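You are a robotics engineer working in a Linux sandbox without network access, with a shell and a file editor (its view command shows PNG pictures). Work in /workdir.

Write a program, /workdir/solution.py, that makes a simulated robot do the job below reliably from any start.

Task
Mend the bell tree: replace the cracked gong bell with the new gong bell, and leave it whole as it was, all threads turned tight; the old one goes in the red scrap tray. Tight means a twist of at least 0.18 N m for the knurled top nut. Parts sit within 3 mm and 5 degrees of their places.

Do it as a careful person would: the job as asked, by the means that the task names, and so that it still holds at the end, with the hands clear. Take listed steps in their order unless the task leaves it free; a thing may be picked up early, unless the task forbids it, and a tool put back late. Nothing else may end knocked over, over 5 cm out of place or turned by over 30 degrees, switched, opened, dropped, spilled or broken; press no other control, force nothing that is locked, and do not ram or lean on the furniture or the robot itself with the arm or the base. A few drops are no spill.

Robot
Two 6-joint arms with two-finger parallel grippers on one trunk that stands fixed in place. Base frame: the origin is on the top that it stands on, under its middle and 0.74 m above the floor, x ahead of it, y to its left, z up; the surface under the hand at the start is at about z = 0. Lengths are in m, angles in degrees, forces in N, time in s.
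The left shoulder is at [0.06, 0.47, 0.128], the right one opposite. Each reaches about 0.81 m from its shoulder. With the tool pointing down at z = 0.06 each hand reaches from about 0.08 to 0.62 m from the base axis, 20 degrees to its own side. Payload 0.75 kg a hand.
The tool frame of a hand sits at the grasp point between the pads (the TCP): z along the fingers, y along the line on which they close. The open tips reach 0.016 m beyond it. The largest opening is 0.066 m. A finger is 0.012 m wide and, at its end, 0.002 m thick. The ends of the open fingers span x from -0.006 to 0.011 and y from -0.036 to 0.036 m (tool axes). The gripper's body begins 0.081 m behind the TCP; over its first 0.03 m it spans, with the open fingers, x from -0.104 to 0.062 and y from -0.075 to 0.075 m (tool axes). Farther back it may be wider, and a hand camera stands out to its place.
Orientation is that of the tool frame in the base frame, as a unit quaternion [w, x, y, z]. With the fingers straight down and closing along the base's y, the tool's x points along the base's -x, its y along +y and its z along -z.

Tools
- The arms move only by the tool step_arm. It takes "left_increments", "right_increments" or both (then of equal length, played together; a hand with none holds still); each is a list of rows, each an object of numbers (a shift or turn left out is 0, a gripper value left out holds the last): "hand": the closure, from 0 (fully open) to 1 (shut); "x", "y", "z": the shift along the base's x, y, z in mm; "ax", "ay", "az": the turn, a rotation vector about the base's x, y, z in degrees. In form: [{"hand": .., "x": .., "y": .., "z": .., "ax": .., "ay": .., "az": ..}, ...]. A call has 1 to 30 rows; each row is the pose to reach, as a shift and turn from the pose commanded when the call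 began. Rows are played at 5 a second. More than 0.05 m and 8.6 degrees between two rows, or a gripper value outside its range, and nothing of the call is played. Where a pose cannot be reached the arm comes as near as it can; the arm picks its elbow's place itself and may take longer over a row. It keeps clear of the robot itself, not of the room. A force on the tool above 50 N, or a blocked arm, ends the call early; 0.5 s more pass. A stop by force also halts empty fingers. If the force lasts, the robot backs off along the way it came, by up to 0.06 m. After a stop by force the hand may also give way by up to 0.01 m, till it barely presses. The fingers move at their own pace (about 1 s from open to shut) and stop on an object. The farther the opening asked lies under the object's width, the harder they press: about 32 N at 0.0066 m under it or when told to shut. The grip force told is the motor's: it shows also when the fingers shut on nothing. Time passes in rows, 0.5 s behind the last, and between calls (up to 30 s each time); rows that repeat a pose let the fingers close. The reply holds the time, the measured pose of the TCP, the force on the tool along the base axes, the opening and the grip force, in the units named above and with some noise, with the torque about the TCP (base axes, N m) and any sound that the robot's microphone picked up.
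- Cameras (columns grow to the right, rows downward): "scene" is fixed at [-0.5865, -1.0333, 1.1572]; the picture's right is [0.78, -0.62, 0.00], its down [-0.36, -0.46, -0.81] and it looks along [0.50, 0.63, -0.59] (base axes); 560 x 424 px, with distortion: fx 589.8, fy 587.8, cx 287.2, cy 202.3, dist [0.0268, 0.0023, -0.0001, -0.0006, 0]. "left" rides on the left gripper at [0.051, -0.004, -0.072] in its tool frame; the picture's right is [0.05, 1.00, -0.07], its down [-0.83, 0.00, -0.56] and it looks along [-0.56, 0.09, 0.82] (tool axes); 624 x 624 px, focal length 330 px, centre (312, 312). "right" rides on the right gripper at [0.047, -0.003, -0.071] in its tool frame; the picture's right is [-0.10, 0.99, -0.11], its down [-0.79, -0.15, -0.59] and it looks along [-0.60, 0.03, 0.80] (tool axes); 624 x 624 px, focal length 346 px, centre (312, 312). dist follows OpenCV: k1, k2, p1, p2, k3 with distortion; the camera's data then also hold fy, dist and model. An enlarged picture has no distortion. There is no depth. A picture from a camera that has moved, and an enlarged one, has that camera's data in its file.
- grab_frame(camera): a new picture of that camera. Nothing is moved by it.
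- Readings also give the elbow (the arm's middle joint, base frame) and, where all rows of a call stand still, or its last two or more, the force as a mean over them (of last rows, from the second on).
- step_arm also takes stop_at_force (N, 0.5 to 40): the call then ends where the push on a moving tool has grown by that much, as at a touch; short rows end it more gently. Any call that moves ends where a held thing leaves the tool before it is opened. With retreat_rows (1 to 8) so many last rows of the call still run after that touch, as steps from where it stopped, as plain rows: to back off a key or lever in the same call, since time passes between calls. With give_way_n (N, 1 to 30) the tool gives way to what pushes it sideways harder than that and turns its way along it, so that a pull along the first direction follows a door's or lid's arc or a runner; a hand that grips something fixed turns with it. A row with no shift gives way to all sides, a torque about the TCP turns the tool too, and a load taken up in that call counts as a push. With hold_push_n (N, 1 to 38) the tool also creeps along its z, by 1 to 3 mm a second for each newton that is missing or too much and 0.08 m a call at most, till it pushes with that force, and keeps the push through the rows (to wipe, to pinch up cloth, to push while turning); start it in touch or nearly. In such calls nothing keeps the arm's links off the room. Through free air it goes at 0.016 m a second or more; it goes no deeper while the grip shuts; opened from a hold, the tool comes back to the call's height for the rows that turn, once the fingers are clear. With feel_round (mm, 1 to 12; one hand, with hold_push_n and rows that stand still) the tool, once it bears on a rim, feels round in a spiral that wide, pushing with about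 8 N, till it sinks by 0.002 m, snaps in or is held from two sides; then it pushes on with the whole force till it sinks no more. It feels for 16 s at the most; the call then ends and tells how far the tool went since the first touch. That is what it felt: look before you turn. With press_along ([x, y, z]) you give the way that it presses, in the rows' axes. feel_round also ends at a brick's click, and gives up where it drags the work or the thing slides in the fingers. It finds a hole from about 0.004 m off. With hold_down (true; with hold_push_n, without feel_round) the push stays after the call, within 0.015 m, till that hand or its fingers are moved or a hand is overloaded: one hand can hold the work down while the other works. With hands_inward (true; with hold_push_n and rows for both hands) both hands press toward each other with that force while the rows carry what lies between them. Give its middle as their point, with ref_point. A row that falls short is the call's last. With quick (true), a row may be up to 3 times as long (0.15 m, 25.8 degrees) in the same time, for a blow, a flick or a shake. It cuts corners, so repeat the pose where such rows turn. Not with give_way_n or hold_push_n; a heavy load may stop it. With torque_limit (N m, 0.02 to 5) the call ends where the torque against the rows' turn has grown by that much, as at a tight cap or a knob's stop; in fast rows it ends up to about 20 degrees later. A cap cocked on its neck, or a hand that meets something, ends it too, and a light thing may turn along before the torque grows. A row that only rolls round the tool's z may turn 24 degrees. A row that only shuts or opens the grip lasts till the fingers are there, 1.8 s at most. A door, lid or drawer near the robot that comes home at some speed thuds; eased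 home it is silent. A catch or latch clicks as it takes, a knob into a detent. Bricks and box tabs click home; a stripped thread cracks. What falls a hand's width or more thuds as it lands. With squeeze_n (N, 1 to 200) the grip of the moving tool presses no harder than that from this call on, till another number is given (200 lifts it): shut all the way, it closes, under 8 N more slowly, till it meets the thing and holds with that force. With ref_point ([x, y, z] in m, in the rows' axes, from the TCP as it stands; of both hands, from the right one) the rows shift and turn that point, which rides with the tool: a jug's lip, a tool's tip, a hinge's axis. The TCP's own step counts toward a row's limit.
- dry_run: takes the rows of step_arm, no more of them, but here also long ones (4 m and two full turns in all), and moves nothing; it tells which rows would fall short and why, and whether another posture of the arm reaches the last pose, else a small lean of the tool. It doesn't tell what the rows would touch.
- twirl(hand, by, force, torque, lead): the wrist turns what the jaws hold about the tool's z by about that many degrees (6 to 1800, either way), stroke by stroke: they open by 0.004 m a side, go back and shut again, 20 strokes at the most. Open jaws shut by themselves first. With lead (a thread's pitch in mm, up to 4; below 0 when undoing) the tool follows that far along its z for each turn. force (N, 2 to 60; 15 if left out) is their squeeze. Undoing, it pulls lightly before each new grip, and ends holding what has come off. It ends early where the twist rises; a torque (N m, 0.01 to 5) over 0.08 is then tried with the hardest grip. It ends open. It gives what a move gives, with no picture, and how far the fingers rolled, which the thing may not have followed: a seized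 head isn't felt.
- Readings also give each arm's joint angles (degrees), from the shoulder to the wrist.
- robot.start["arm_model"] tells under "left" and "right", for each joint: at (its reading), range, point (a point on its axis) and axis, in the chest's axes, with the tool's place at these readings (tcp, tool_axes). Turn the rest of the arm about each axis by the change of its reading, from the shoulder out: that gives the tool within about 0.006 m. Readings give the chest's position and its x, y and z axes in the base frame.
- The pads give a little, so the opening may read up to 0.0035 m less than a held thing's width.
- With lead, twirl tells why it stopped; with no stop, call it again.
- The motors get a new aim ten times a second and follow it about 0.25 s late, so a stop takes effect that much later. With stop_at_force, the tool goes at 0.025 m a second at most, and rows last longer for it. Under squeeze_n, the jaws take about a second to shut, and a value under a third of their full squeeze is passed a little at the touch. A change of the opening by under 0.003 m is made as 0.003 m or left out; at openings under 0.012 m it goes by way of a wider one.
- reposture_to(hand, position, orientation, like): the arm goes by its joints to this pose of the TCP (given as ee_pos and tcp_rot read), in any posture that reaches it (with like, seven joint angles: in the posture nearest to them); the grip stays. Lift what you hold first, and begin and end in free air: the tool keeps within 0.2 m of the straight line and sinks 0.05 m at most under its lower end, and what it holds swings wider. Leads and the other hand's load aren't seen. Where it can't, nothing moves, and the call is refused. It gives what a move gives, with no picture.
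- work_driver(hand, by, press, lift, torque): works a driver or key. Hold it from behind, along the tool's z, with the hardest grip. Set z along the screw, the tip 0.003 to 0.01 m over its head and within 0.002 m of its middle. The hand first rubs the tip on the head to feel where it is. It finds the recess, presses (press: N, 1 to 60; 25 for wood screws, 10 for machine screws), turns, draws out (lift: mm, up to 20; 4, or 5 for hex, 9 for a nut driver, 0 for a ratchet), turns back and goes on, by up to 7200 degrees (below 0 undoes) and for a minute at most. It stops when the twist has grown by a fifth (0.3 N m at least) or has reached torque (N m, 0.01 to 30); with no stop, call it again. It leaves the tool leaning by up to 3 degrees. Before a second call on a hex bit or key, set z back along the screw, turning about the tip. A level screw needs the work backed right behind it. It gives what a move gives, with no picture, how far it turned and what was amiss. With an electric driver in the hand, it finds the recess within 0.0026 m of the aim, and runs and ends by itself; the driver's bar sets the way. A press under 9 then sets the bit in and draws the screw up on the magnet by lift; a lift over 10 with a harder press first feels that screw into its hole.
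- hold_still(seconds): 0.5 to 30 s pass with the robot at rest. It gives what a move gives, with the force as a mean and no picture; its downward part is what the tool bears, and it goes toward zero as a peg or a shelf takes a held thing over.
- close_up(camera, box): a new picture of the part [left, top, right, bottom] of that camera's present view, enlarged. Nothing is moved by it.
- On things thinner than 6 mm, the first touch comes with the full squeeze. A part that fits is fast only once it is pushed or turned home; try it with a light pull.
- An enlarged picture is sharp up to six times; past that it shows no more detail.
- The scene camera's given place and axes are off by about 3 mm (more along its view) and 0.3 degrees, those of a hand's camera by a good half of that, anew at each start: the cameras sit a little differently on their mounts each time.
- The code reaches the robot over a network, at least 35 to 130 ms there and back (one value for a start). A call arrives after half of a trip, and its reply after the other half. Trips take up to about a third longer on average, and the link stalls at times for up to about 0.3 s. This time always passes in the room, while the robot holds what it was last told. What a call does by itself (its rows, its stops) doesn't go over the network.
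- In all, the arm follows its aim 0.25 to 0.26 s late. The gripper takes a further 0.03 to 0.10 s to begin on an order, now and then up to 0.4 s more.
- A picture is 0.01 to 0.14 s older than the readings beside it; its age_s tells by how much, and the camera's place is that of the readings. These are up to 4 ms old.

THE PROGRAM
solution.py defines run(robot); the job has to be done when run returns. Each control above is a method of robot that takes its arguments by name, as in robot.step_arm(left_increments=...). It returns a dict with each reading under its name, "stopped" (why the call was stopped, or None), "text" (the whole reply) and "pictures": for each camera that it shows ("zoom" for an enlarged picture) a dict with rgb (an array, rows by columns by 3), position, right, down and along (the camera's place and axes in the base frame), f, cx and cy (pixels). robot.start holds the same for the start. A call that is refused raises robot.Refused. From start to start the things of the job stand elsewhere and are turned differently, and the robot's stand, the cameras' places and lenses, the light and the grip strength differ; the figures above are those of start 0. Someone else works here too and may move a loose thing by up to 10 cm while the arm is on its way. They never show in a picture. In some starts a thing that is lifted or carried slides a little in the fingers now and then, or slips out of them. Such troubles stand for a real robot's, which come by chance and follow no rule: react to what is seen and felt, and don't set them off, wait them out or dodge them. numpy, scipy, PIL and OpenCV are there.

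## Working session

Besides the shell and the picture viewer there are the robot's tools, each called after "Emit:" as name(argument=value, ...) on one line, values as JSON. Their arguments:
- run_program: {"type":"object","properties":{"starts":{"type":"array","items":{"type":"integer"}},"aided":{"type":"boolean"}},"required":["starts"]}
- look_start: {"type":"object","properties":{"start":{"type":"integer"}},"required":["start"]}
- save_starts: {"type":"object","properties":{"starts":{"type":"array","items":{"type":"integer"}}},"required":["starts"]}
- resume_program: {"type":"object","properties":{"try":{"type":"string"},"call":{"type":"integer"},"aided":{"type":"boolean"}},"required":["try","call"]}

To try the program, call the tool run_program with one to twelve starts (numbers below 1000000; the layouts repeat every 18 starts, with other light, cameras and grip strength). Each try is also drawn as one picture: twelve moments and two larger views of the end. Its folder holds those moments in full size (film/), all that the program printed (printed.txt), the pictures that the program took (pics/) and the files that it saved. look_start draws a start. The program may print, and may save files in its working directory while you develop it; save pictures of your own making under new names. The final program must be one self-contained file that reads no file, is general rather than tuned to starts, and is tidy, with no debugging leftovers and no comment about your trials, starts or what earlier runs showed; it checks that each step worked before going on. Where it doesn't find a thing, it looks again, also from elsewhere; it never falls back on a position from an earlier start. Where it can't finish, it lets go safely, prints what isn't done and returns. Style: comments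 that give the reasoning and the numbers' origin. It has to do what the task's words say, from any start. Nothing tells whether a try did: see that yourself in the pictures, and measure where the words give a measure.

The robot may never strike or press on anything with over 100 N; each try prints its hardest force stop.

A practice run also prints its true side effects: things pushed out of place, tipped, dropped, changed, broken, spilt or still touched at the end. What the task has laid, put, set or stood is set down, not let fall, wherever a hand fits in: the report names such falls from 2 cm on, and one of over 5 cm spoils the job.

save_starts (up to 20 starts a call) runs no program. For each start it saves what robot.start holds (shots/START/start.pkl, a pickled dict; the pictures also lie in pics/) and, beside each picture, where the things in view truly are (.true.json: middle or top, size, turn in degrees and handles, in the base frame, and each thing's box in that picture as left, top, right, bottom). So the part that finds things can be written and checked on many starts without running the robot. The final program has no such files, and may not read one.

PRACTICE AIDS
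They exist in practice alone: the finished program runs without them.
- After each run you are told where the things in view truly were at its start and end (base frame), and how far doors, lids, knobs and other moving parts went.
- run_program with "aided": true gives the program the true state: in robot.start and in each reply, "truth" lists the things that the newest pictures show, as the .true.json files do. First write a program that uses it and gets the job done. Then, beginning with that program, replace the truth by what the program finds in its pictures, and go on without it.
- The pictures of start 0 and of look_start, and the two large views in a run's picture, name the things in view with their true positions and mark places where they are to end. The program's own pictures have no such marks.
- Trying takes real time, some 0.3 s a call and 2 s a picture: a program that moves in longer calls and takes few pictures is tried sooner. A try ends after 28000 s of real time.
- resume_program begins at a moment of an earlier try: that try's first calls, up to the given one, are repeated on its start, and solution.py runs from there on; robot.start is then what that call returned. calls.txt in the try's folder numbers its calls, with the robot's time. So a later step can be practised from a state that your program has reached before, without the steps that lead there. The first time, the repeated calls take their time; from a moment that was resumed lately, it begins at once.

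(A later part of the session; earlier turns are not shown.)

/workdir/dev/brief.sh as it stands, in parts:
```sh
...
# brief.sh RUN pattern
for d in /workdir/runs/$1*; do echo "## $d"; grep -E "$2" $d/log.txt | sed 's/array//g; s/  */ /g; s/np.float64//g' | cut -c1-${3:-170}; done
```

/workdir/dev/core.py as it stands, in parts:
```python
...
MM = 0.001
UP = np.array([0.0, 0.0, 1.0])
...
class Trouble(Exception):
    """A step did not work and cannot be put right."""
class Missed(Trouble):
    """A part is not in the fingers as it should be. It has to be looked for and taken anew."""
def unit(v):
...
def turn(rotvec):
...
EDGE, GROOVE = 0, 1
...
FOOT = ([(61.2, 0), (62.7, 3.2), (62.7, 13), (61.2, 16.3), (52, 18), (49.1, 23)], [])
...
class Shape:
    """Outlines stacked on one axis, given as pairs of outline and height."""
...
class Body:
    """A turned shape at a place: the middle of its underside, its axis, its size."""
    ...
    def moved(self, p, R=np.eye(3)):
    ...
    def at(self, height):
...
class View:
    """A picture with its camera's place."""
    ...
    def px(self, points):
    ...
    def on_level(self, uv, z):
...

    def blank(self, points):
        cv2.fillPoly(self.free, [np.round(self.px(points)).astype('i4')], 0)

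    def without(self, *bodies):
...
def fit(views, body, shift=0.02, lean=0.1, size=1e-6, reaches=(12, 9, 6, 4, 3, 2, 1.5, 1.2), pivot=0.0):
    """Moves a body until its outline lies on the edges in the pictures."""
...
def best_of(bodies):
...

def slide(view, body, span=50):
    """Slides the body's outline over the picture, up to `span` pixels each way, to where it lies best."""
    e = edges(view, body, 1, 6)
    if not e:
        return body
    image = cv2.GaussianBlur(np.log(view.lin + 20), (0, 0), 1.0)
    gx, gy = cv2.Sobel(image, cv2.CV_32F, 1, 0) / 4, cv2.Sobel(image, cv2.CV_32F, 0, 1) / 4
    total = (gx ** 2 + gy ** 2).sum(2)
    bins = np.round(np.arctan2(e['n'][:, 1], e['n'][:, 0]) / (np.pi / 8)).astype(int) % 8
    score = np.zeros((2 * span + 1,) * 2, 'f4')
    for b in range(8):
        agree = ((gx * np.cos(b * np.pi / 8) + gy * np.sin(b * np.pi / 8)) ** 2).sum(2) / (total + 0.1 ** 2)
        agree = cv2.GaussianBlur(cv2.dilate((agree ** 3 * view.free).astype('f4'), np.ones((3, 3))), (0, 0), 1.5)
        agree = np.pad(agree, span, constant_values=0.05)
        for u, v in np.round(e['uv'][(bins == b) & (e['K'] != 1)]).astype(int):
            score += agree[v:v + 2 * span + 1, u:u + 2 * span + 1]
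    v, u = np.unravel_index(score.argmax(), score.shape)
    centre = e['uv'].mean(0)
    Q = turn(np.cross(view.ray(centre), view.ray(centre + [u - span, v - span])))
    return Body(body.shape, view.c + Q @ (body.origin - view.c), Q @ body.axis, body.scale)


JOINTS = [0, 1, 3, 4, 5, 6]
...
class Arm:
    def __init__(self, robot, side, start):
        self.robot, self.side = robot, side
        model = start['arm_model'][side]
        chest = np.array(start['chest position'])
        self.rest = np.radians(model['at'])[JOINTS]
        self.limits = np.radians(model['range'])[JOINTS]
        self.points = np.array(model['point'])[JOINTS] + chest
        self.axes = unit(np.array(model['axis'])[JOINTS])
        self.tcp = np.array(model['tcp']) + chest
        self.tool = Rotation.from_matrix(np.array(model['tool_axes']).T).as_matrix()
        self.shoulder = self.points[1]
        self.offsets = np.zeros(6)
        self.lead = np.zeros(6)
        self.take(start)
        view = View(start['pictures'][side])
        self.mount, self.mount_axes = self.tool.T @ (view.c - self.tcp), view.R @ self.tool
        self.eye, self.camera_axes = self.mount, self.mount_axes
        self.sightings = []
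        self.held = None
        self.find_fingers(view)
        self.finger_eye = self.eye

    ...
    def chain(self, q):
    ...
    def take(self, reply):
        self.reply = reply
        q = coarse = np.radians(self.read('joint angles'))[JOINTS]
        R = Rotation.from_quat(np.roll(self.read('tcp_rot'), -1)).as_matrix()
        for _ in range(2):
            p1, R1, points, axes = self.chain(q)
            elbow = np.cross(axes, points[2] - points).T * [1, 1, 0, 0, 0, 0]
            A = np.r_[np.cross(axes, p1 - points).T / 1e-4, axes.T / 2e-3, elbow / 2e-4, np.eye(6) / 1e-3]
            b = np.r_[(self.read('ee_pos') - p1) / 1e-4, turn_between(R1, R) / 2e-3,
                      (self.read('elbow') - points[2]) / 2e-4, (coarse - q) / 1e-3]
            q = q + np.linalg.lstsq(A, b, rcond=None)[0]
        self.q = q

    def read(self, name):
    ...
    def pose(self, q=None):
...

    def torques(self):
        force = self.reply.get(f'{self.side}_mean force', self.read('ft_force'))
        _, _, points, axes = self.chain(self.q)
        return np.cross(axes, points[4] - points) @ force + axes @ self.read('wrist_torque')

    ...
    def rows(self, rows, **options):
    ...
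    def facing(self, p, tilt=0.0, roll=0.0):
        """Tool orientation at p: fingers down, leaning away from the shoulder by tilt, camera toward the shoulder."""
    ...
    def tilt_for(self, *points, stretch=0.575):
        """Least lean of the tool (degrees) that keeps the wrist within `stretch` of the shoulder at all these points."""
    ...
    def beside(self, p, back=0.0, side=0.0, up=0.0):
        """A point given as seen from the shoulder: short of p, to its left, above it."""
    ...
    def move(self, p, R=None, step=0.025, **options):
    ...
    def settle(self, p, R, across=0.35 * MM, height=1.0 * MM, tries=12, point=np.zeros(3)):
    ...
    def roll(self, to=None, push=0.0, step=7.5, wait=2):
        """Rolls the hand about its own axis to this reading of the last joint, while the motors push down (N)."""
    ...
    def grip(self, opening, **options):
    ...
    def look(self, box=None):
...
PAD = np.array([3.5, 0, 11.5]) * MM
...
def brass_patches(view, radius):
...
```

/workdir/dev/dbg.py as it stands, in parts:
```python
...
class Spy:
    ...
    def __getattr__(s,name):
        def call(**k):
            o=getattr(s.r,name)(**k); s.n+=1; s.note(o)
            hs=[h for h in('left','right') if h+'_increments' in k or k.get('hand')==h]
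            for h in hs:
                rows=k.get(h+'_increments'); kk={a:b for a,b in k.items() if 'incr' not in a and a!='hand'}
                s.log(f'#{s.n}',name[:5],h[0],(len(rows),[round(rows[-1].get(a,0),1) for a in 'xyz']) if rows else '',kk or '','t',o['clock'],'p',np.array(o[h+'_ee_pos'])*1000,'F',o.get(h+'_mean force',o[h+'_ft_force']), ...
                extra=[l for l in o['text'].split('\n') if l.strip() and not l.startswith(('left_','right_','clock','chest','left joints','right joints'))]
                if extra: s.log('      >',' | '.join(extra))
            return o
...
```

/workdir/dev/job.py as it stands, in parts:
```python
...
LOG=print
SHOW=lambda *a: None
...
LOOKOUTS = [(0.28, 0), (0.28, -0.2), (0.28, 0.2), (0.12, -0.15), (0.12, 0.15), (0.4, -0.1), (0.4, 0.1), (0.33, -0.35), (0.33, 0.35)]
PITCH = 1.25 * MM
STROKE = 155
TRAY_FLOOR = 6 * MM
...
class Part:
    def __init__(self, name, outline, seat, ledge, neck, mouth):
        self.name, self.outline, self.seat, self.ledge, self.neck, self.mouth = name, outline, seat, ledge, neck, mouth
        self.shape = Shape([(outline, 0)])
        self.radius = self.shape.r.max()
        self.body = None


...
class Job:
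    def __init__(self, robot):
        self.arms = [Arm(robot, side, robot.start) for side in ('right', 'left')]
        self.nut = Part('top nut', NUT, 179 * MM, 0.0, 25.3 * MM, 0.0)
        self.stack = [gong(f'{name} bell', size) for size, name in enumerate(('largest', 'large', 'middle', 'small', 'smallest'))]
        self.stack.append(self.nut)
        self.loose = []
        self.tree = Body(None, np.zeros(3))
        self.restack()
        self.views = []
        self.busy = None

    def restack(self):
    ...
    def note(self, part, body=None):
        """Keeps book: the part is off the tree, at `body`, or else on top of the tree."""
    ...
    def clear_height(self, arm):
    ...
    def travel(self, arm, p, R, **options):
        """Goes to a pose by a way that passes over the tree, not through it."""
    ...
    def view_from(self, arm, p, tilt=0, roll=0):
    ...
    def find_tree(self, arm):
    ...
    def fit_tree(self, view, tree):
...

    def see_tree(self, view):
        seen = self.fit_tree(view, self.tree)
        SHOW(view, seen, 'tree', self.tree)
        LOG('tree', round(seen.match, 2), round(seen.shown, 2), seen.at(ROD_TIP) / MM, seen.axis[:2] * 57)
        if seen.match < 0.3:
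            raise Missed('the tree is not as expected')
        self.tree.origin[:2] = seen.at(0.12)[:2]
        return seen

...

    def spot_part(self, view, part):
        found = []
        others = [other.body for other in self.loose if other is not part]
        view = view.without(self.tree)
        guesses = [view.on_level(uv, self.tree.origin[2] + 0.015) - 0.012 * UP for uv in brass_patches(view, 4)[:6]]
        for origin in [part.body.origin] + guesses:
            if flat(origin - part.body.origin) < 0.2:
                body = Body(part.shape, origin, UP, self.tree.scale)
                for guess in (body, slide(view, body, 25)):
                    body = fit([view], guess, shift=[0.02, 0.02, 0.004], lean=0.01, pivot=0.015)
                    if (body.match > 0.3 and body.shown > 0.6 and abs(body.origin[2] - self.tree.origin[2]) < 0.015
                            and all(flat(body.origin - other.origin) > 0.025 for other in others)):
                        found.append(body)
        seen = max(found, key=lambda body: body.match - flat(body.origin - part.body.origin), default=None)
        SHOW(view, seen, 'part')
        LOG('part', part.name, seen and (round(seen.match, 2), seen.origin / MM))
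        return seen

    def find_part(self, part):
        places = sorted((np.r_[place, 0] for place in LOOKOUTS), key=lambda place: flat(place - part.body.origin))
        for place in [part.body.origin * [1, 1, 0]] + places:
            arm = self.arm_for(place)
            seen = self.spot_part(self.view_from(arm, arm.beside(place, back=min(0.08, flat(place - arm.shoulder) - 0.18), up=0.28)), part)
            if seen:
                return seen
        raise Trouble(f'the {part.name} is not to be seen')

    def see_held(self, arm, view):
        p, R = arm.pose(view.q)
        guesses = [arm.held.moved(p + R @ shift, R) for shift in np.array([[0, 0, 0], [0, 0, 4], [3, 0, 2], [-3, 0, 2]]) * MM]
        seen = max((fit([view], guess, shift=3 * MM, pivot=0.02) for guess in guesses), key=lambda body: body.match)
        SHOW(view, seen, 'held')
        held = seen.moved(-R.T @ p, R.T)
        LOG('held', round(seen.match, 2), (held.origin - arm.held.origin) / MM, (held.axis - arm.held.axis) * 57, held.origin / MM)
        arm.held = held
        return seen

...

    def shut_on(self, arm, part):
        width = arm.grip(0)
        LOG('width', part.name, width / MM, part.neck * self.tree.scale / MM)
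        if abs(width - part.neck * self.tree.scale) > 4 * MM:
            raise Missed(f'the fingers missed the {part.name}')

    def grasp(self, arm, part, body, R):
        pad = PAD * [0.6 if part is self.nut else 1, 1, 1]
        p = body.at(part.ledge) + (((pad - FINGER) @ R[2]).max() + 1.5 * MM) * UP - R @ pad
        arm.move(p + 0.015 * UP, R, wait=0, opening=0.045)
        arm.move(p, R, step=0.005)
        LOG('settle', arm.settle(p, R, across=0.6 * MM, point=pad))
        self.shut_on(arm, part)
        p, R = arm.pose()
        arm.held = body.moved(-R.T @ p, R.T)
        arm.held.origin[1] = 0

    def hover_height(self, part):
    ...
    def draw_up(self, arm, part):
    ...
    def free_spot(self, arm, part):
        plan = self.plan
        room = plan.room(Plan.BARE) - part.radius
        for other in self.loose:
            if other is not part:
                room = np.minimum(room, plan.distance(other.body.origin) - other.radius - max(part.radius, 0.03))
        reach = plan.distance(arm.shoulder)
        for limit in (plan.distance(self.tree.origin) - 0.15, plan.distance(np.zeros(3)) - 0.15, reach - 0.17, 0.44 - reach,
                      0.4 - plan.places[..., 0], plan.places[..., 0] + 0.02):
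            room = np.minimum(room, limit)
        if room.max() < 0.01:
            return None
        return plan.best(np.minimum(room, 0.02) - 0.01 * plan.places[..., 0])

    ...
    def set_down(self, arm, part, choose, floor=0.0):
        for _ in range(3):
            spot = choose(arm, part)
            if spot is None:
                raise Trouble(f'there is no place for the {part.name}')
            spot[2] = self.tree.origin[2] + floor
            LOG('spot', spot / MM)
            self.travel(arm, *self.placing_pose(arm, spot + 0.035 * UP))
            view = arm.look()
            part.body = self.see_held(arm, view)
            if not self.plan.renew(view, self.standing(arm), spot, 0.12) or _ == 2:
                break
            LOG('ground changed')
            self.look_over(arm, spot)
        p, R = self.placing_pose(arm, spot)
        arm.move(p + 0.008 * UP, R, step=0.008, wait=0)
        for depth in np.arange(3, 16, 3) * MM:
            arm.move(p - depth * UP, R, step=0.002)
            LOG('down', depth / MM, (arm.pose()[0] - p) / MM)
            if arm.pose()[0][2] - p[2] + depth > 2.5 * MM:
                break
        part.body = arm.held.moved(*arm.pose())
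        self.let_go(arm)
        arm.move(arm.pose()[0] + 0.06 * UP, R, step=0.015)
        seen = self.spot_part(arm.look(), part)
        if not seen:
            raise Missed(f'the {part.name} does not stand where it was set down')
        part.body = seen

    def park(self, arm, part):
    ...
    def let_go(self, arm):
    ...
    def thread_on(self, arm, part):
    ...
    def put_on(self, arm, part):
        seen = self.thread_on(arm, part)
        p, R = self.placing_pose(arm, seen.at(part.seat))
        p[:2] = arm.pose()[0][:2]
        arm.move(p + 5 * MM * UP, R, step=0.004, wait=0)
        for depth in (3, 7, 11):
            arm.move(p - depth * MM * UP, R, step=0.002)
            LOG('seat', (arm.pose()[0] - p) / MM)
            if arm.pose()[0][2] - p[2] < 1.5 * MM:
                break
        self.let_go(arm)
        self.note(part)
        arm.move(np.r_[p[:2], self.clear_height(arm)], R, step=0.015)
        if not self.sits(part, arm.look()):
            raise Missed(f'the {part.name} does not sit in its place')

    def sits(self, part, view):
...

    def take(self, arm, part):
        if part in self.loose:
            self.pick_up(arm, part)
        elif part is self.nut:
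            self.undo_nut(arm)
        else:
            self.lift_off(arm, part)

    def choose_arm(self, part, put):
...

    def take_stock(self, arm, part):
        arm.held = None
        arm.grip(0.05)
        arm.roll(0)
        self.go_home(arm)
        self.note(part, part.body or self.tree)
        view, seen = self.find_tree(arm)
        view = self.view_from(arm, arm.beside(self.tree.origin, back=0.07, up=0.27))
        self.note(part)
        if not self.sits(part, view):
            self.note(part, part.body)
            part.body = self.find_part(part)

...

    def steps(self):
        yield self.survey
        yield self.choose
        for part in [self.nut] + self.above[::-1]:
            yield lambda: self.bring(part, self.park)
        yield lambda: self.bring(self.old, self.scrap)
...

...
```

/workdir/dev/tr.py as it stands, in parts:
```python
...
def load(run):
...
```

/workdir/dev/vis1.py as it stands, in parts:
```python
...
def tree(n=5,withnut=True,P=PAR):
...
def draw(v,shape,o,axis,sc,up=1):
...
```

View /tmp/m.png

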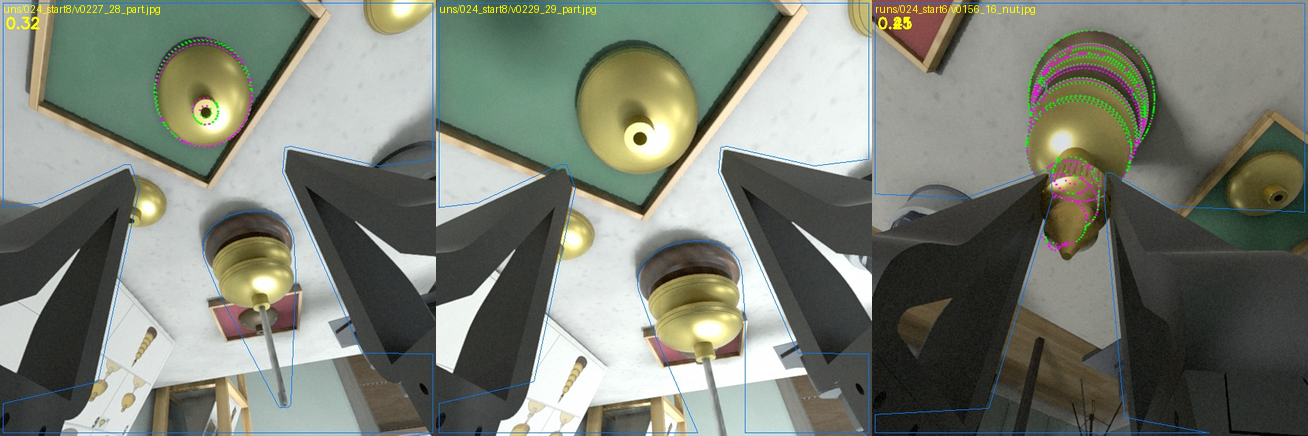

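```bash
cd /workdir; cat > dev/p1.py <<'E'
import sys,glob,os,copy,time; sys.path.insert(0,'/workdir/dev')
from core import *; import tr,dbg,job
def mk(d):
    v=View.__new__(View); v.__dict__.update(d); v.rgb=cv2.imdecode(d['rgb'],1); v.free=cv2.imdecode(d['free'],0); v.lin=cv2.GaussianBlur(v.rgb.astype('f4'),(0,0),0.7); return v
if __name__=='__main__':
    L=[x for x in tr.load('024_start8') if x[1]=='part']
    prev=L[-2][3]; ims=[]
    for n,tag,d,b,ex,T in L[-2:]:
        v=mk(d); print(T['new gong bell'], prev.origin, prev.scale)
        h=copy.copy(v); h.lin=cv2.GaussianBlur(300*(v.lin+5)/(v.lin+5).sum(2,keepdims=True),(0,0),0.5)
        for dz in(-6,-3,0,3):
          for vv in (v,h):
            g=prev.moved(dz*MM*UP); r=fit([vv],g,shift=[.02,.02,.004],lean=.01,pivot=.015); r2=fit([v],r,shift=[.02,.02,.004],lean=.03,pivot=.015,reaches=(3,2,1.5,1.2))
            print(dz,vv is h,round(r.match,2),r.origin/MM,round(r2.match,2),r2.origin/MM,r2.axis[:2]*57)
        uv=v.px(r2.at(.01)).astype(int); im=dbg.draw(v,r2,up=3); ims.append(im[(uv[1]-105)*3:(uv[1]+105)*3,(uv[0]-105)*3:(uv[0]+105)*3])
    cv2.imwrite('/tmp/m.png',np.hstack(ims)[...,::-1])
E
python3 dev/p1.py
```

```text
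{'name': 'new gong bell', 'centre': [0.17, -0.212, 0.023], 'size': [0.086, 0.086, 0.035], 'yaw': -108.0, 'tilt': 0, 'foot_top_z': [0.005, 0.04]} [ 0.17 -0.21  0.01] 1.038664514524347
-6 False 0.31 [ 172.96 -214.41    4.93] 0.33 [ 173.03 -214.75    6.4 ] [-0.11  0.25]
-6 True 0.21 [ 173.6  -212.98    1.6 ] 0.36 [ 173.22 -213.      2.27] [ 0.13 -0.07]
-3 False 0.32 [ 173.02 -214.65    5.99] 0.33 [ 173.02 -214.77    6.52] [-0.08  0.25]
-3 True 0.21 [ 173.57 -213.03    2.08] 0.36 [ 173.23 -213.      2.32] [ 0.16 -0.07]
0 False 0.32 [ 173.02 -214.77    6.51] 0.33 [ 173.01 -214.78    6.58] [-0.04  0.27]
0 True 0.21 [ 173.55 -213.13    2.48] 0.36 [ 173.23 -213.02    2.39] [ 0.15 -0.05]
3 False 0.32 [ 173.01 -214.83    6.84] 0.33 [ 173.   -214.8     6.64] [-0.04  0.3 ]
3 True 0.2 [ 173.51 -213.22    2.87] 0.36 [ 173.23 -213.03    2.44] [ 0.15 -0.05]
{'name': 'new gong bell', 'centre': [0.17, -0.212, 0.023], 'size': [0.086, 0.086, 0.035], 'yaw': -108.0, 'tilt': 0, 'foot_top_z': [0.005, 0.04]} [ 0.17 -0.21  0.01] 1.038664514524347
-6 False 0.28 [ 172.73 -214.64    4.4 ] 0.29 [ 172.61 -214.74    4.74] [0.06 0.64]
-6 True 0.19 [ 173.4  -213.18    2.1 ] 0.36 [ 173.24 -213.55    3.12] [-0.11 -0.16]
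-3 False 0.28 [ 172.69 -214.7     4.55] 0.29 [ 172.61 -214.75    4.75] [0.07 0.66]
-3 True 0.19 [ 173.38 -213.22    2.23] 0.36 [ 173.24 -213.55    3.13] [-0.12 -0.17]
0 False 0.29 [ 172.65 -214.75    4.74] 0.29 [ 172.6  -214.75    4.78] [0.05 0.63]
0 True 0.19 [ 173.38 -213.28    2.41] 0.36 [ 173.24 -213.55    3.14] [-0.12 -0.16]
3 False 0.29 [ 172.49 -214.84    5.27] 0.3 [ 172.58 -214.79    4.86] [0.04 0.64]
3 True 0.19 [ 173.34 -213.35    2.63] 0.36 [ 173.24 -213.55    3.14] [-0.13 -0.16]
```

View /tmp/m.png

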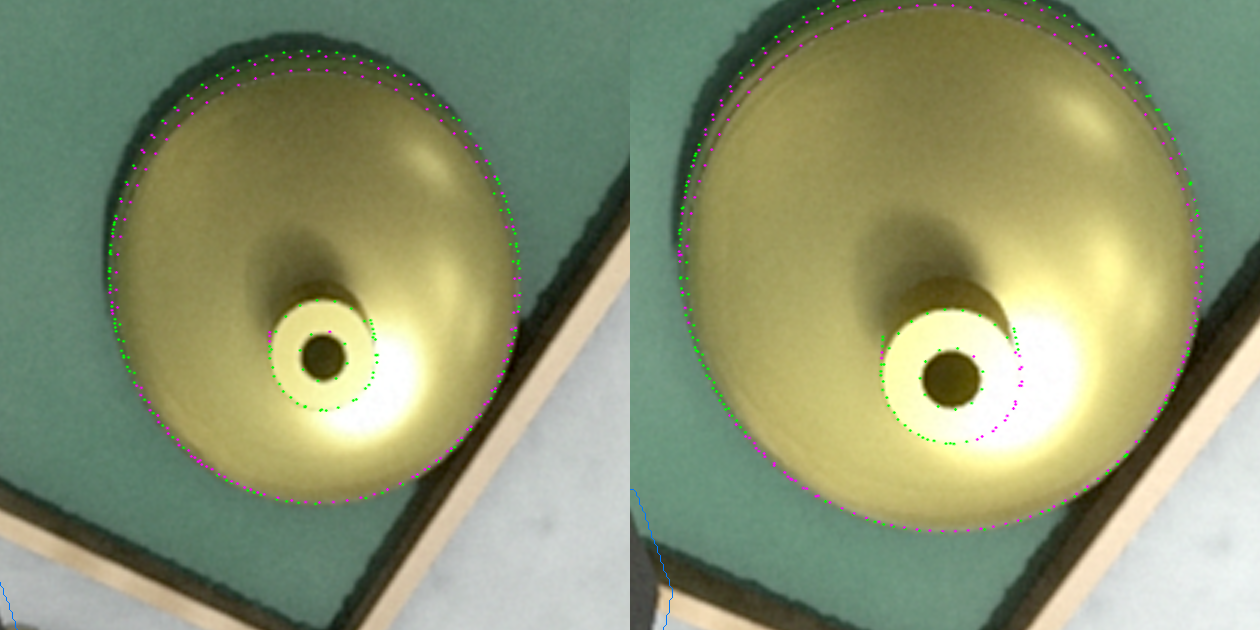

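```bash
cd /workdir; cat > dev/p2.py <<'E'
from p1 import *
np.set_printoptions(precision=1,suppress=True,linewidth=220)
def plain(s):
    s=copy.copy(s); s.circles=[c for c in s.circles if c[2]==EDGE]; return s
rng=np.random.default_rng(0)
for run in ['021_start2','022_start1','024_start8','024_start2','024_start3']:
    for n,tag,d,b,ex,T in tr.load(run):
        if b is None or tag not in('part','held'): continue
        v=mk(d); h=copy.copy(v); h.lin=500*(v.lin+5)/(v.lin+5).sum(2,keepdims=True)
        g=Body(plain(b.shape),b.origin+rng.normal(0,2*MM,3),b.axis,b.scale)
        if tag=='part':
            k=dict(shift=[.02,.02,.004],lean=.01,pivot=.015)
        else: k=dict(shift=3*MM,pivot=.02)
        r0=fit([v],g,**k); r=fit([h],g,**k); r2=fit([v],r,reaches=(3,2,1.5,1.2),**k)
        print(run,n,tag,round(b.shape.r.max()/MM),'%.2f'%b.match,*[('%.2f'%x.match,(x.at(.02)-b.at(.02))/MM,round(57*norm(x.axis-b.axis),1)) for x in (r0,r2)])
E
python3 dev/p2.py | sed 's/array//g; s/np.float64//g'
```

```text
Traceback (most recent call last):
  File "/workdir/dev/p2.py", line 7, in <module>
    for n,tag,d,b,ex,T in tr.load(run):
                          ~~~~~~~^^^^^
  File "/workdir/dev/tr.py", line 5, in load
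    f=open(f'/workdir/runs/{run}/views.pkl','rb'); out=[]
FileNotFoundError: [Errno 2] No such file or directory: '/workdir/runs/021_start2/views.pkl'
```

```bash
cd /workdir; ls runs/*/views.pkl; sed -i "s/'021_start2',//" dev/p2.py; python3 dev/p2.py | sed 's/array//g; s/np.float64//g'
```

```text
runs/024_start2/views.pkl
runs/024_start3/views.pkl
runs/024_start6/views.pkl
runs/024_start8/views.pklTraceback (most recent call last):
  File "/workdir/dev/p2.py", line 7, in <module>
    for n,tag,d,b,ex,T in tr.load(run):
                          ~~~~~~~^^^^^
  File "/workdir/dev/tr.py", line 5, in load
    f=open(f'/workdir/runs/{run}/views.pkl','rb'); out=[]
FileNotFoundError: [Errno 2] No such file or directory: '/workdir/runs/022_start1/views.pkl'
```

```bash
cd /workdir; sed -i "s/'022_start1',/'024_start6',/" dev/p2.py; python3 dev/p2.py | sed 's/array//g; s/np.float64//g'
```

```text
024_start6 49 part 41 0.39 ('0.58', ([-0.3, -0. ,  0.5]), (0.0)) ('0.58', ([-0.4, -0.1,  0.8]), (0.0))
024_start6 167 part 13 0.47 ('0.47', ([-0.3, -0.2,  0.7]), (0.0)) ('0.51', ([2.7, 1.8, 0.9]), (0.0))
024_start6 169 part 13 0.39 ('0.39', ([ 0.1,  0.1, -0.4]), (0.0)) ('0.39', ([-0. , -0. ,  0.1]), (0.0))
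024_start6 171 part 13 0.34 ('0.41', ([-0.9, -0.7, -0.8]), (0.0)) ('0.40', ([-1.1, -0.8,  0.2]), (0.0))
024_start6 189 held 13 0.32 ('0.14', ([-6.5, -1.1, -2. ]), (3.5)) ('0.16', ([-8.2, -0.4, -2.2]), (1.6))
024_start6 192 held 13 0.39 ('0.36', ([-0.4,  0.5, -1.1]), (2.5)) ('0.39', ([-0.,  0., -0.]), (0.1))
024_start6 210 part 13 0.38 ('0.38', ([ 0. , -0. , -0.2]), (0.0)) ('0.38', ([-0. ,  0.1, -0.2]), (0.0))
024_start6 212 part 13 0.40 ('0.43', ([ 0.1, -0.6,  1.6]), (0.0)) ('0.43', ([ 0.1, -0.8,  2.3]), (0.0))
024_start6 214 part 13 0.32 ('0.32', ([ 0.1, -0.2, -0.4]), (0.0)) ('0.34', ([-0.7, -0.9,  0.5]), (0.0))
024_start6 231 part 13 0.41 ('0.41', ([-0. , -0. ,  0.7]), (0.0)) ('0.33', ([1.9, 8.1, 0.2]), (0.0))
024_start6 233 part 13 0.35 ('0.34', ([-0. ,  0.1, -0.2]), (0.0)) ('0.32', ([ 1. ,  3.7, -0.3]), (0.0))
024_start6 235 part 13 0.34 ('0.35', ([ 0. ,  0.3, -0.8]), (0.0)) ('0.37', ([0.5, 2.4, 1.6]), (0.1))
024_start6 256 part 13 0.39 ('0.34', ([ 0.6, -2.4,  1.6]), (0.0)) ('0.40', ([ 0. , -0. ,  1.6]), (0.0))
024_start6 258 part 13 0.33 ('0.31', ([ 0.5, -2. ,  2.6]), (0.0)) ('0.24', ([ 2.7, -3.2,  2.4]), (0.0))
024_start6 270 part 13 0.35 ('0.35', ([0. , 0. , 0.5]), (0.0)) ('0.31', ([1.5, 6.6, 0.6]), (0.0))
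024_start8 49 part 41 0.36 ('0.48', ([-0.7, -1.1,  3.6]), (0.0)) ('0.50', ([-0.5, -0.7,  2.6]), (0.1))
024_start8 141 held 13 0.69 ('0.70', ([0.1, 0.1, 0.1]), (0.1)) ('0.69', ([-0., -0., -0.]), (0.1))
024_start8 147 held 13 0.79 ('0.78', ([ 0. , -0.1,  0.1]), (0.1)) ('0.78', ([ 0. , -0.1,  0.1]), (0.1))
024_start8 155 part 13 0.62 ('0.62', ([-0.1,  0.2, -0.4]), (0.1)) ('0.63', ([-0.1,  0.2, -0.7]), (0.1))
024_start8 165 held 30 0.66 ('0.77', ([-0. , -0.1,  0.1]), (0.0)) ('0.77', ([-0. , -0.1,  0.1]), (0.0))
024_start8 168 held 30 0.68 ('0.78', ([ 0. , -0.1,  0.1]), (0.0)) ('0.77', ([ 0., -0.,  0.]), (0.0))
024_start8 175 part 30 0.54 ('0.75', ([ 0. , -0.1,  0.1]), (0.0)) ('0.75', ([ 0. , -0.1,  0.1]), (0.0))
024_start8 189 held 36 0.68 ('0.52', ([ 1.5,  3.5, -0.2]), (5.1)) ('0.85', ([-0. , -0.1,  0.1]), (0.1))
024_start8 191 held 36 0.61 ('0.47', ([-3.5, -0. , -0.4]), (9.2)) ('0.48', ([-3.6,  0.1, -0.3]), (9.5))
024_start8 198 part 36 0.51 ('0.73', ([-0.1, -0.1,  0.3]), (0.1)) ('0.73', ([-0.1, -0.1,  0.2]), (0.1))
024_start8 214 held 41 0.42 ('0.78', ([-0., -0.,  0.]), (0.0)) ('0.78', ([ 0., -0.,  0.]), (0.0))
024_start8 217 held 41 0.41 ('0.71', ([-0. ,  0. ,  0.1]), (0.1)) ('0.70', ([-0., -0.,  0.]), (0.0))
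024_start8 224 part 41 0.43 ('0.76', ([ 0. , -0. , -0.1]), (0.0)) ('0.77', ([ 0. , -0. , -0.1]), (0.0))
024_start8 227 part 41 0.32 ('0.46', ([0.2, 0.1, 0.5]), (0.1)) ('0.63', ([ 0.2,  1.6, -3.6]), (0.1))
024_start2 49 part 41 0.45 ('0.59', ([-0.9, -1.2,  2.5]), (0.0)) ('0.64', ([-0.6, -0.4,  1.3]), (0.1))
024_start3 49 part 41 0.44 ('0.57', ([-0.2,  0.6, -1.1]), (0.0)) ('0.56', ([-0.2,  0.7, -1.4]), (0.1))
```

```bash
cd /workdir; cp dev/core.py dev/old/core_024.py; cp dev/job.py dev/old/job_024.py; python3 - <<'E'
import re
def sub(s,a,b,n=1):
    assert s.count(a)>=1,a
    return s.replace(a,b)
def between(s,a,b,new):
    i=s.index(a); j=s.index(b,i); return s[:i]+new+s[j:]
c=open('dev/core.py').read()
c=sub(c,"""        self.rest = np.radians(model['at'])[JOINTS]
""","""        self.signs = np.r_[np.ones(5), np.sign(np.dot(model['axis'][-1], model['tool_axes'][2]))]
        self.rest = np.radians(model['at'])[JOINTS] * self.signs
""")
c=sub(c,"self.axes = unit(np.array(model['axis'])[JOINTS])","self.axes = unit(np.array(model['axis'])[JOINTS]) * self.signs[:, None]")
c=sub(c,"np.radians(self.read('joint angles'))[JOINTS]","np.radians(self.read('joint angles'))[JOINTS] * self.signs")
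c=sub(c,"""    def blank(self, points):""","""    def unshaded(self):
        flat = copy.copy(self)
        flat.lin = 500 * (self.lin + 5) / (self.lin + 5).sum(2, keepdims=True)
        return flat

    def blank(self, points):""")
c=sub(c,"""def slide(view""","""def fit_part(view, guesses, **freedom):
    unshaded = view.unshaded()
    return best_of(fit([view], fit([first], guess, reaches=(12, 9, 6, 4), **freedom), reaches=(3, 2, 1.5, 1.2), **freedom)
                   for guess in guesses for first in (view, unshaded))


def slide(view""")
c=sub(c,"""    def torques(self):
        force = self.reply.get(f'{self.side}_mean force', self.read('ft_force'))
        _, _, points, axes = self.chain(self.q)
        return np.cross(axes, points[4] - points) @ force +""","""    def force(self):
        return self.reply.get(f'{self.side}_mean force', self.read('ft_force'))

    def torques(self):
        _, _, points, axes = self.chain(self.q)
        return np.cross(axes, points[4] - points) @ self.force() +""")
open('dev/core.py','w').write(c)

j=open('dev/job.py').read()
j=sub(j,"self.shape = Shape([(outline, 0)])","self.shape = Shape([((outline[0], [circle for circle in outline[1] if circle[2] == EDGE]), 0)])")
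j=sub(j,"PITCH = 1.25 * MM\n","NUT_DOWN, NUT_FREE = 179 * MM, 186.4 * MM\n")
j=sub(j,"NUT, 179 * MM,","NUT, NUT_DOWN,")
j=between(j,"    def spot_part(","    def find_part(",'''    def spot_part(self, view, part):
        found = []
        others = [other.body for other in self.loose if other is not part]
        view = view.without(self.tree)
        guesses = [view.on_level(uv, self.tree.origin[2] + 0.015) - 0.012 * UP for uv in brass_patches(view, 4)[:6]]
        for origin in [part.body.origin] + guesses:
            if flat(origin - part.body.origin) < 0.2:
                body = Body(part.shape, origin, UP, self.tree.scale)
                body = fit_part(view, (body, slide(view, body, 25)), shift=[0.02, 0.02, 0.004], lean=0.01, pivot=0.015)
                if (body.match > 0.42 and body.shown > 0.6 and abs(body.origin[2] - self.tree.origin[2]) < 0.015
                        and all(flat(body.origin - other.origin) > 0.025 for other in others)):
                    found.append(body)
        seen = max(found, key=lambda body: body.match - flat(body.origin - part.body.origin), default=None)
        SHOW(view, seen, 'part', part.body)
        LOG('part', part.name, seen and (round(seen.match, 2), seen.origin / MM))
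        return seen

''')
j=between(j,"        guesses = [arm.held.moved(p + R @ shift","        SHOW(view, seen, 'held')",'''        guesses = [arm.held.moved(np.array([x, 0, z]) * MM + PAD - turn([0, swing, 0]) @ PAD, turn([0, swing, 0])).moved(p, R)
                   for x, z, swing in [(0, 0, 0), (0, 4, 0), (3, 2, 0), (-3, 2, 0), (0, 0, 0.12), (0, 0, -0.12)]]
        seen = fit_part(view, guesses, shift=3 * MM, pivot=0.02)
''')
j=sub(j,"reach - 0.17, 0.44","reach - 0.18, 0.44")
j=sub(j,"for depth in np.arange(3, 16, 3) * MM:","for depth in np.arange(1, 16, 2) * MM:")
j=sub(j,"if arm.pose()[0][2] - p[2] + depth > 2.5 * MM:","if arm.pose()[0][2] - p[2] + depth > 2.5 * MM or arm.force()[2] > 8:")
j=between(j,"        if not self.sits(part, arm.look()):","    def take(self, arm, part)",'''        self.see_top(arm.look(), part)

    def see_top(self, view, part, held=None):
        """Finds the part on top of the tree, and how high on the rod it is."""
        under = Shape([(FOOT, 0)] + [(other.outline, other.seat) for other in self.stack if other is not part])
        top = held or Body(part.shape, self.tree.at(part.seat), UP, self.tree.scale)
        rest = self.see_tree(view.without(top), under)
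        if not held:
            top = best_of(fit([view], Body(part.shape, rest.at(part.seat + rise * MM), rest.axis, rest.scale), shift=[MM, MM, 3 * MM],
                              lean=0.01, reaches=(6, 4, 3, 2, 1.5, 1.2)) for rise in (-2, 0, 2))
        height = (top.origin - rest.origin) @ rest.axis / rest.scale
        SHOW(view, [rest, top], 'top')
        LOG('top', part.name, round(rest.match, 2), round(top.match, 2), 'height', round(height / MM, 2), round(part.seat / MM, 2), (top.origin - rest.at(height)) / MM, top.axis[:2] * 57)
        if not held and (top.match < 0.4 or abs(height - part.seat) > 3 * MM):
            raise Missed(f'the {part.name} does not sit on the tree')
        return top, height

    # The nut

    def see_nut(self, arm):
        nut, self.nut.seat = self.see_top(arm.look(), self.nut)
        self.restack()
        return nut

    def take_nut(self, arm, nut, roll, depth):
        """Shuts the fingers on the nut with the hand rolled this far and the nut's underside this far beyond the grasp point."""
        point = np.array([1.0 * MM, 0, depth])
        if flat(arm.pose()[0] - nut.origin) > 5 * MM:
            arm.move(nut.origin + depth * UP)
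        arm.roll(roll)
        R = arm.pose()[1]
        R = turn(np.cross(R[:, 2], -UP)) @ R
        LOG('settle', arm.settle(nut.origin - R @ point, R, across=0.5 * MM, point=point))
        self.shut_on(arm, self.nut, nut)

    def undo_nut(self, arm):
        R = arm.facing(self.tree.origin)
        self.travel(arm, arm.beside(self.tree.at(self.nut.seat), back=0.06, up=0.03), R, opening=0.05)
        arm.move(self.see_nut(arm).origin + 0.02 * UP, R, step=0.015)
        for stroke in range(14):
            nut = self.see_nut(arm)
            self.take_nut(arm, nut, STROKE, (13 if self.nut.seat < 182 * MM else 18) * MM)
            if self.nut.seat < NUT_DOWN + 0.6 * MM:
                if stroke > 3:
                    break
                for to in (15, 30, 45, 60):
                    arm.roll(STROKE - to, push=5 + 2 * stroke, wait=0)
                    LOG('break', round(self.twist(arm), 2))
            arm.roll(-STROKE, push=2.5)
            if self.nut.seat > NUT_FREE - 1.8 * MM:
                before = arm.pose()[0][2]
                arm.roll(push=-5.5, wait=4)
                view = arm.look()
                LOG('pull', (arm.pose()[0][2] - before) / MM)
                if self.see_top(view, self.nut, self.see_held(arm, view))[1] > NUT_FREE + 1.5 * MM:
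                    self.draw_up(arm, self.nut)
                    arm.move(arm.beside(arm.pose()[0], back=0.08))
                    arm.roll(0)
                    return
                arm.roll(push=1)
            self.let_go(arm)
        raise Trouble('the top nut does not come off')

    def twist(self, arm):
        return -arm.torques()[5]

    def do_up_nut(self, arm, part):
        self.thread_on(arm, part)
        arm.roll(60, push=5.5)
        self.let_go(arm)
        part.seat = NUT_FREE
        self.note(part)
        self.tighten(arm)

    def tighten(self, arm):
        tight = False
        for stroke in range(16):
            nut = self.see_nut(arm)
            if tight and self.nut.seat < NUT_DOWN + MM:
                break
            self.take_nut(arm, nut, -STROKE, 13 * MM)
            if self.nut.seat > NUT_DOWN + 2 * MM:
                arm.roll(STROKE, push=min(5 + stroke, 9) if self.nut.seat > NUT_FREE - MM else 3)
                LOG('twist', round(self.twist(arm), 2))
            twists = [0] * 5
            while not tight and np.degrees(arm.q[5]) < STROKE - 15:
                arm.roll(np.degrees(arm.q[5]) + (30 if twists[-1] < 0.1 else 10), push=5 if twists[-1] < 0.1 else 7, wait=0)
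                twists.append(self.twist(arm))
                tight = twists[-1] > 0.3 and arm.rows([{}]) and self.twist(arm) > 0.22 or np.mean(twists[-6:]) > 0.24
            LOG('twists', np.array(twists[5:]))
            self.let_go(arm)
        else:
            raise Trouble('the top nut does not turn down tight')
        self.draw_back(arm)

    # The whole

''')
j=between(j,"    def see_tree(self, view):","        SHOW(view, seen, 'tree'",'''    def see_tree(self, view, shape=None):
        seen = self.fit_tree(view, Body(shape or self.tree.shape, self.tree.origin, UP, self.tree.scale))
''')
j=between(j,"    def shut_on(","    def grasp(",'''    def shut_on(self, arm, part, body):
        width = arm.grip(0)
        LOG('width', part.name, width / MM, part.neck * self.tree.scale / MM)
        if abs(width - part.neck * self.tree.scale) > 4 * MM:
            raise Missed(f'the fingers missed the {part.name}')
        p, R = arm.pose()
        arm.held = body.moved(-R.T @ p, R.T)
        arm.held.origin[1] = 0

''')
j=sub(j,"""        self.shut_on(arm, part)
        p, R = arm.pose()
        arm.held = body.moved(-R.T @ p, R.T)
        arm.held.origin[1] = 0
""","""        self.shut_on(arm, part, body)
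""")
j=between(j,"    def take_stock(","    def steps(",'''    def draw_back(self, arm):
        """Takes the empty hand straight up and only then opens it wide."""
        if arm.read('gripper_width') > 0.012 and arm.read('grip_force') > 5:
            self.let_go(arm)
        p = arm.pose()[0]
        p[2] = max(p[2], self.clear_height(arm))
        arm.move(p, arm.facing(p, arm.tilt_for(p, stretch=0.6), np.degrees(arm.q[5])), step=0.015)
        arm.move(p, arm.facing(p, arm.tilt_for(p)), opening=0.05)

    def take_stock(self, arm, part):
        self.draw_back(arm)
        self.note(part, part.body if part in self.loose else Body(part.shape, self.tree.origin))
        self.find_tree(arm)
        try:
            self.see_top(self.view_from(arm, arm.beside(self.tree.origin, back=0.07, up=0.27)), part)
            self.note(part)
        except Missed:
            part.body = self.find_part(part)

    def bring(self, part, put):
        for _ in range(5):
            arm = self.choose_arm(part, put)
            try:
                self.take(arm, part)
                put(arm, part)
                return
            except Missed as miss:
                print(miss)
                LOG('MISSED', miss)
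                if arm.held:
                    self.park(arm, part)
                self.take_stock(arm, part)
        raise Trouble(f'the {part.name} could not be brought to its place')

''')
open('dev/job.py','w').write(j)
d=open('dev/dbg.py').read()
d=sub(d,"'left joints','right joints')","'left joints','right joints','stops so far')")
d=sub(d,"for a in 'xyz']","for a in ('x','y','z','ax','ay')]")
open('dev/dbg.py','w').write(d)
E
python3 -c "
import sys; sys.path.insert(0,'/workdir/dev'); import job"
```

```text
(no output)
```

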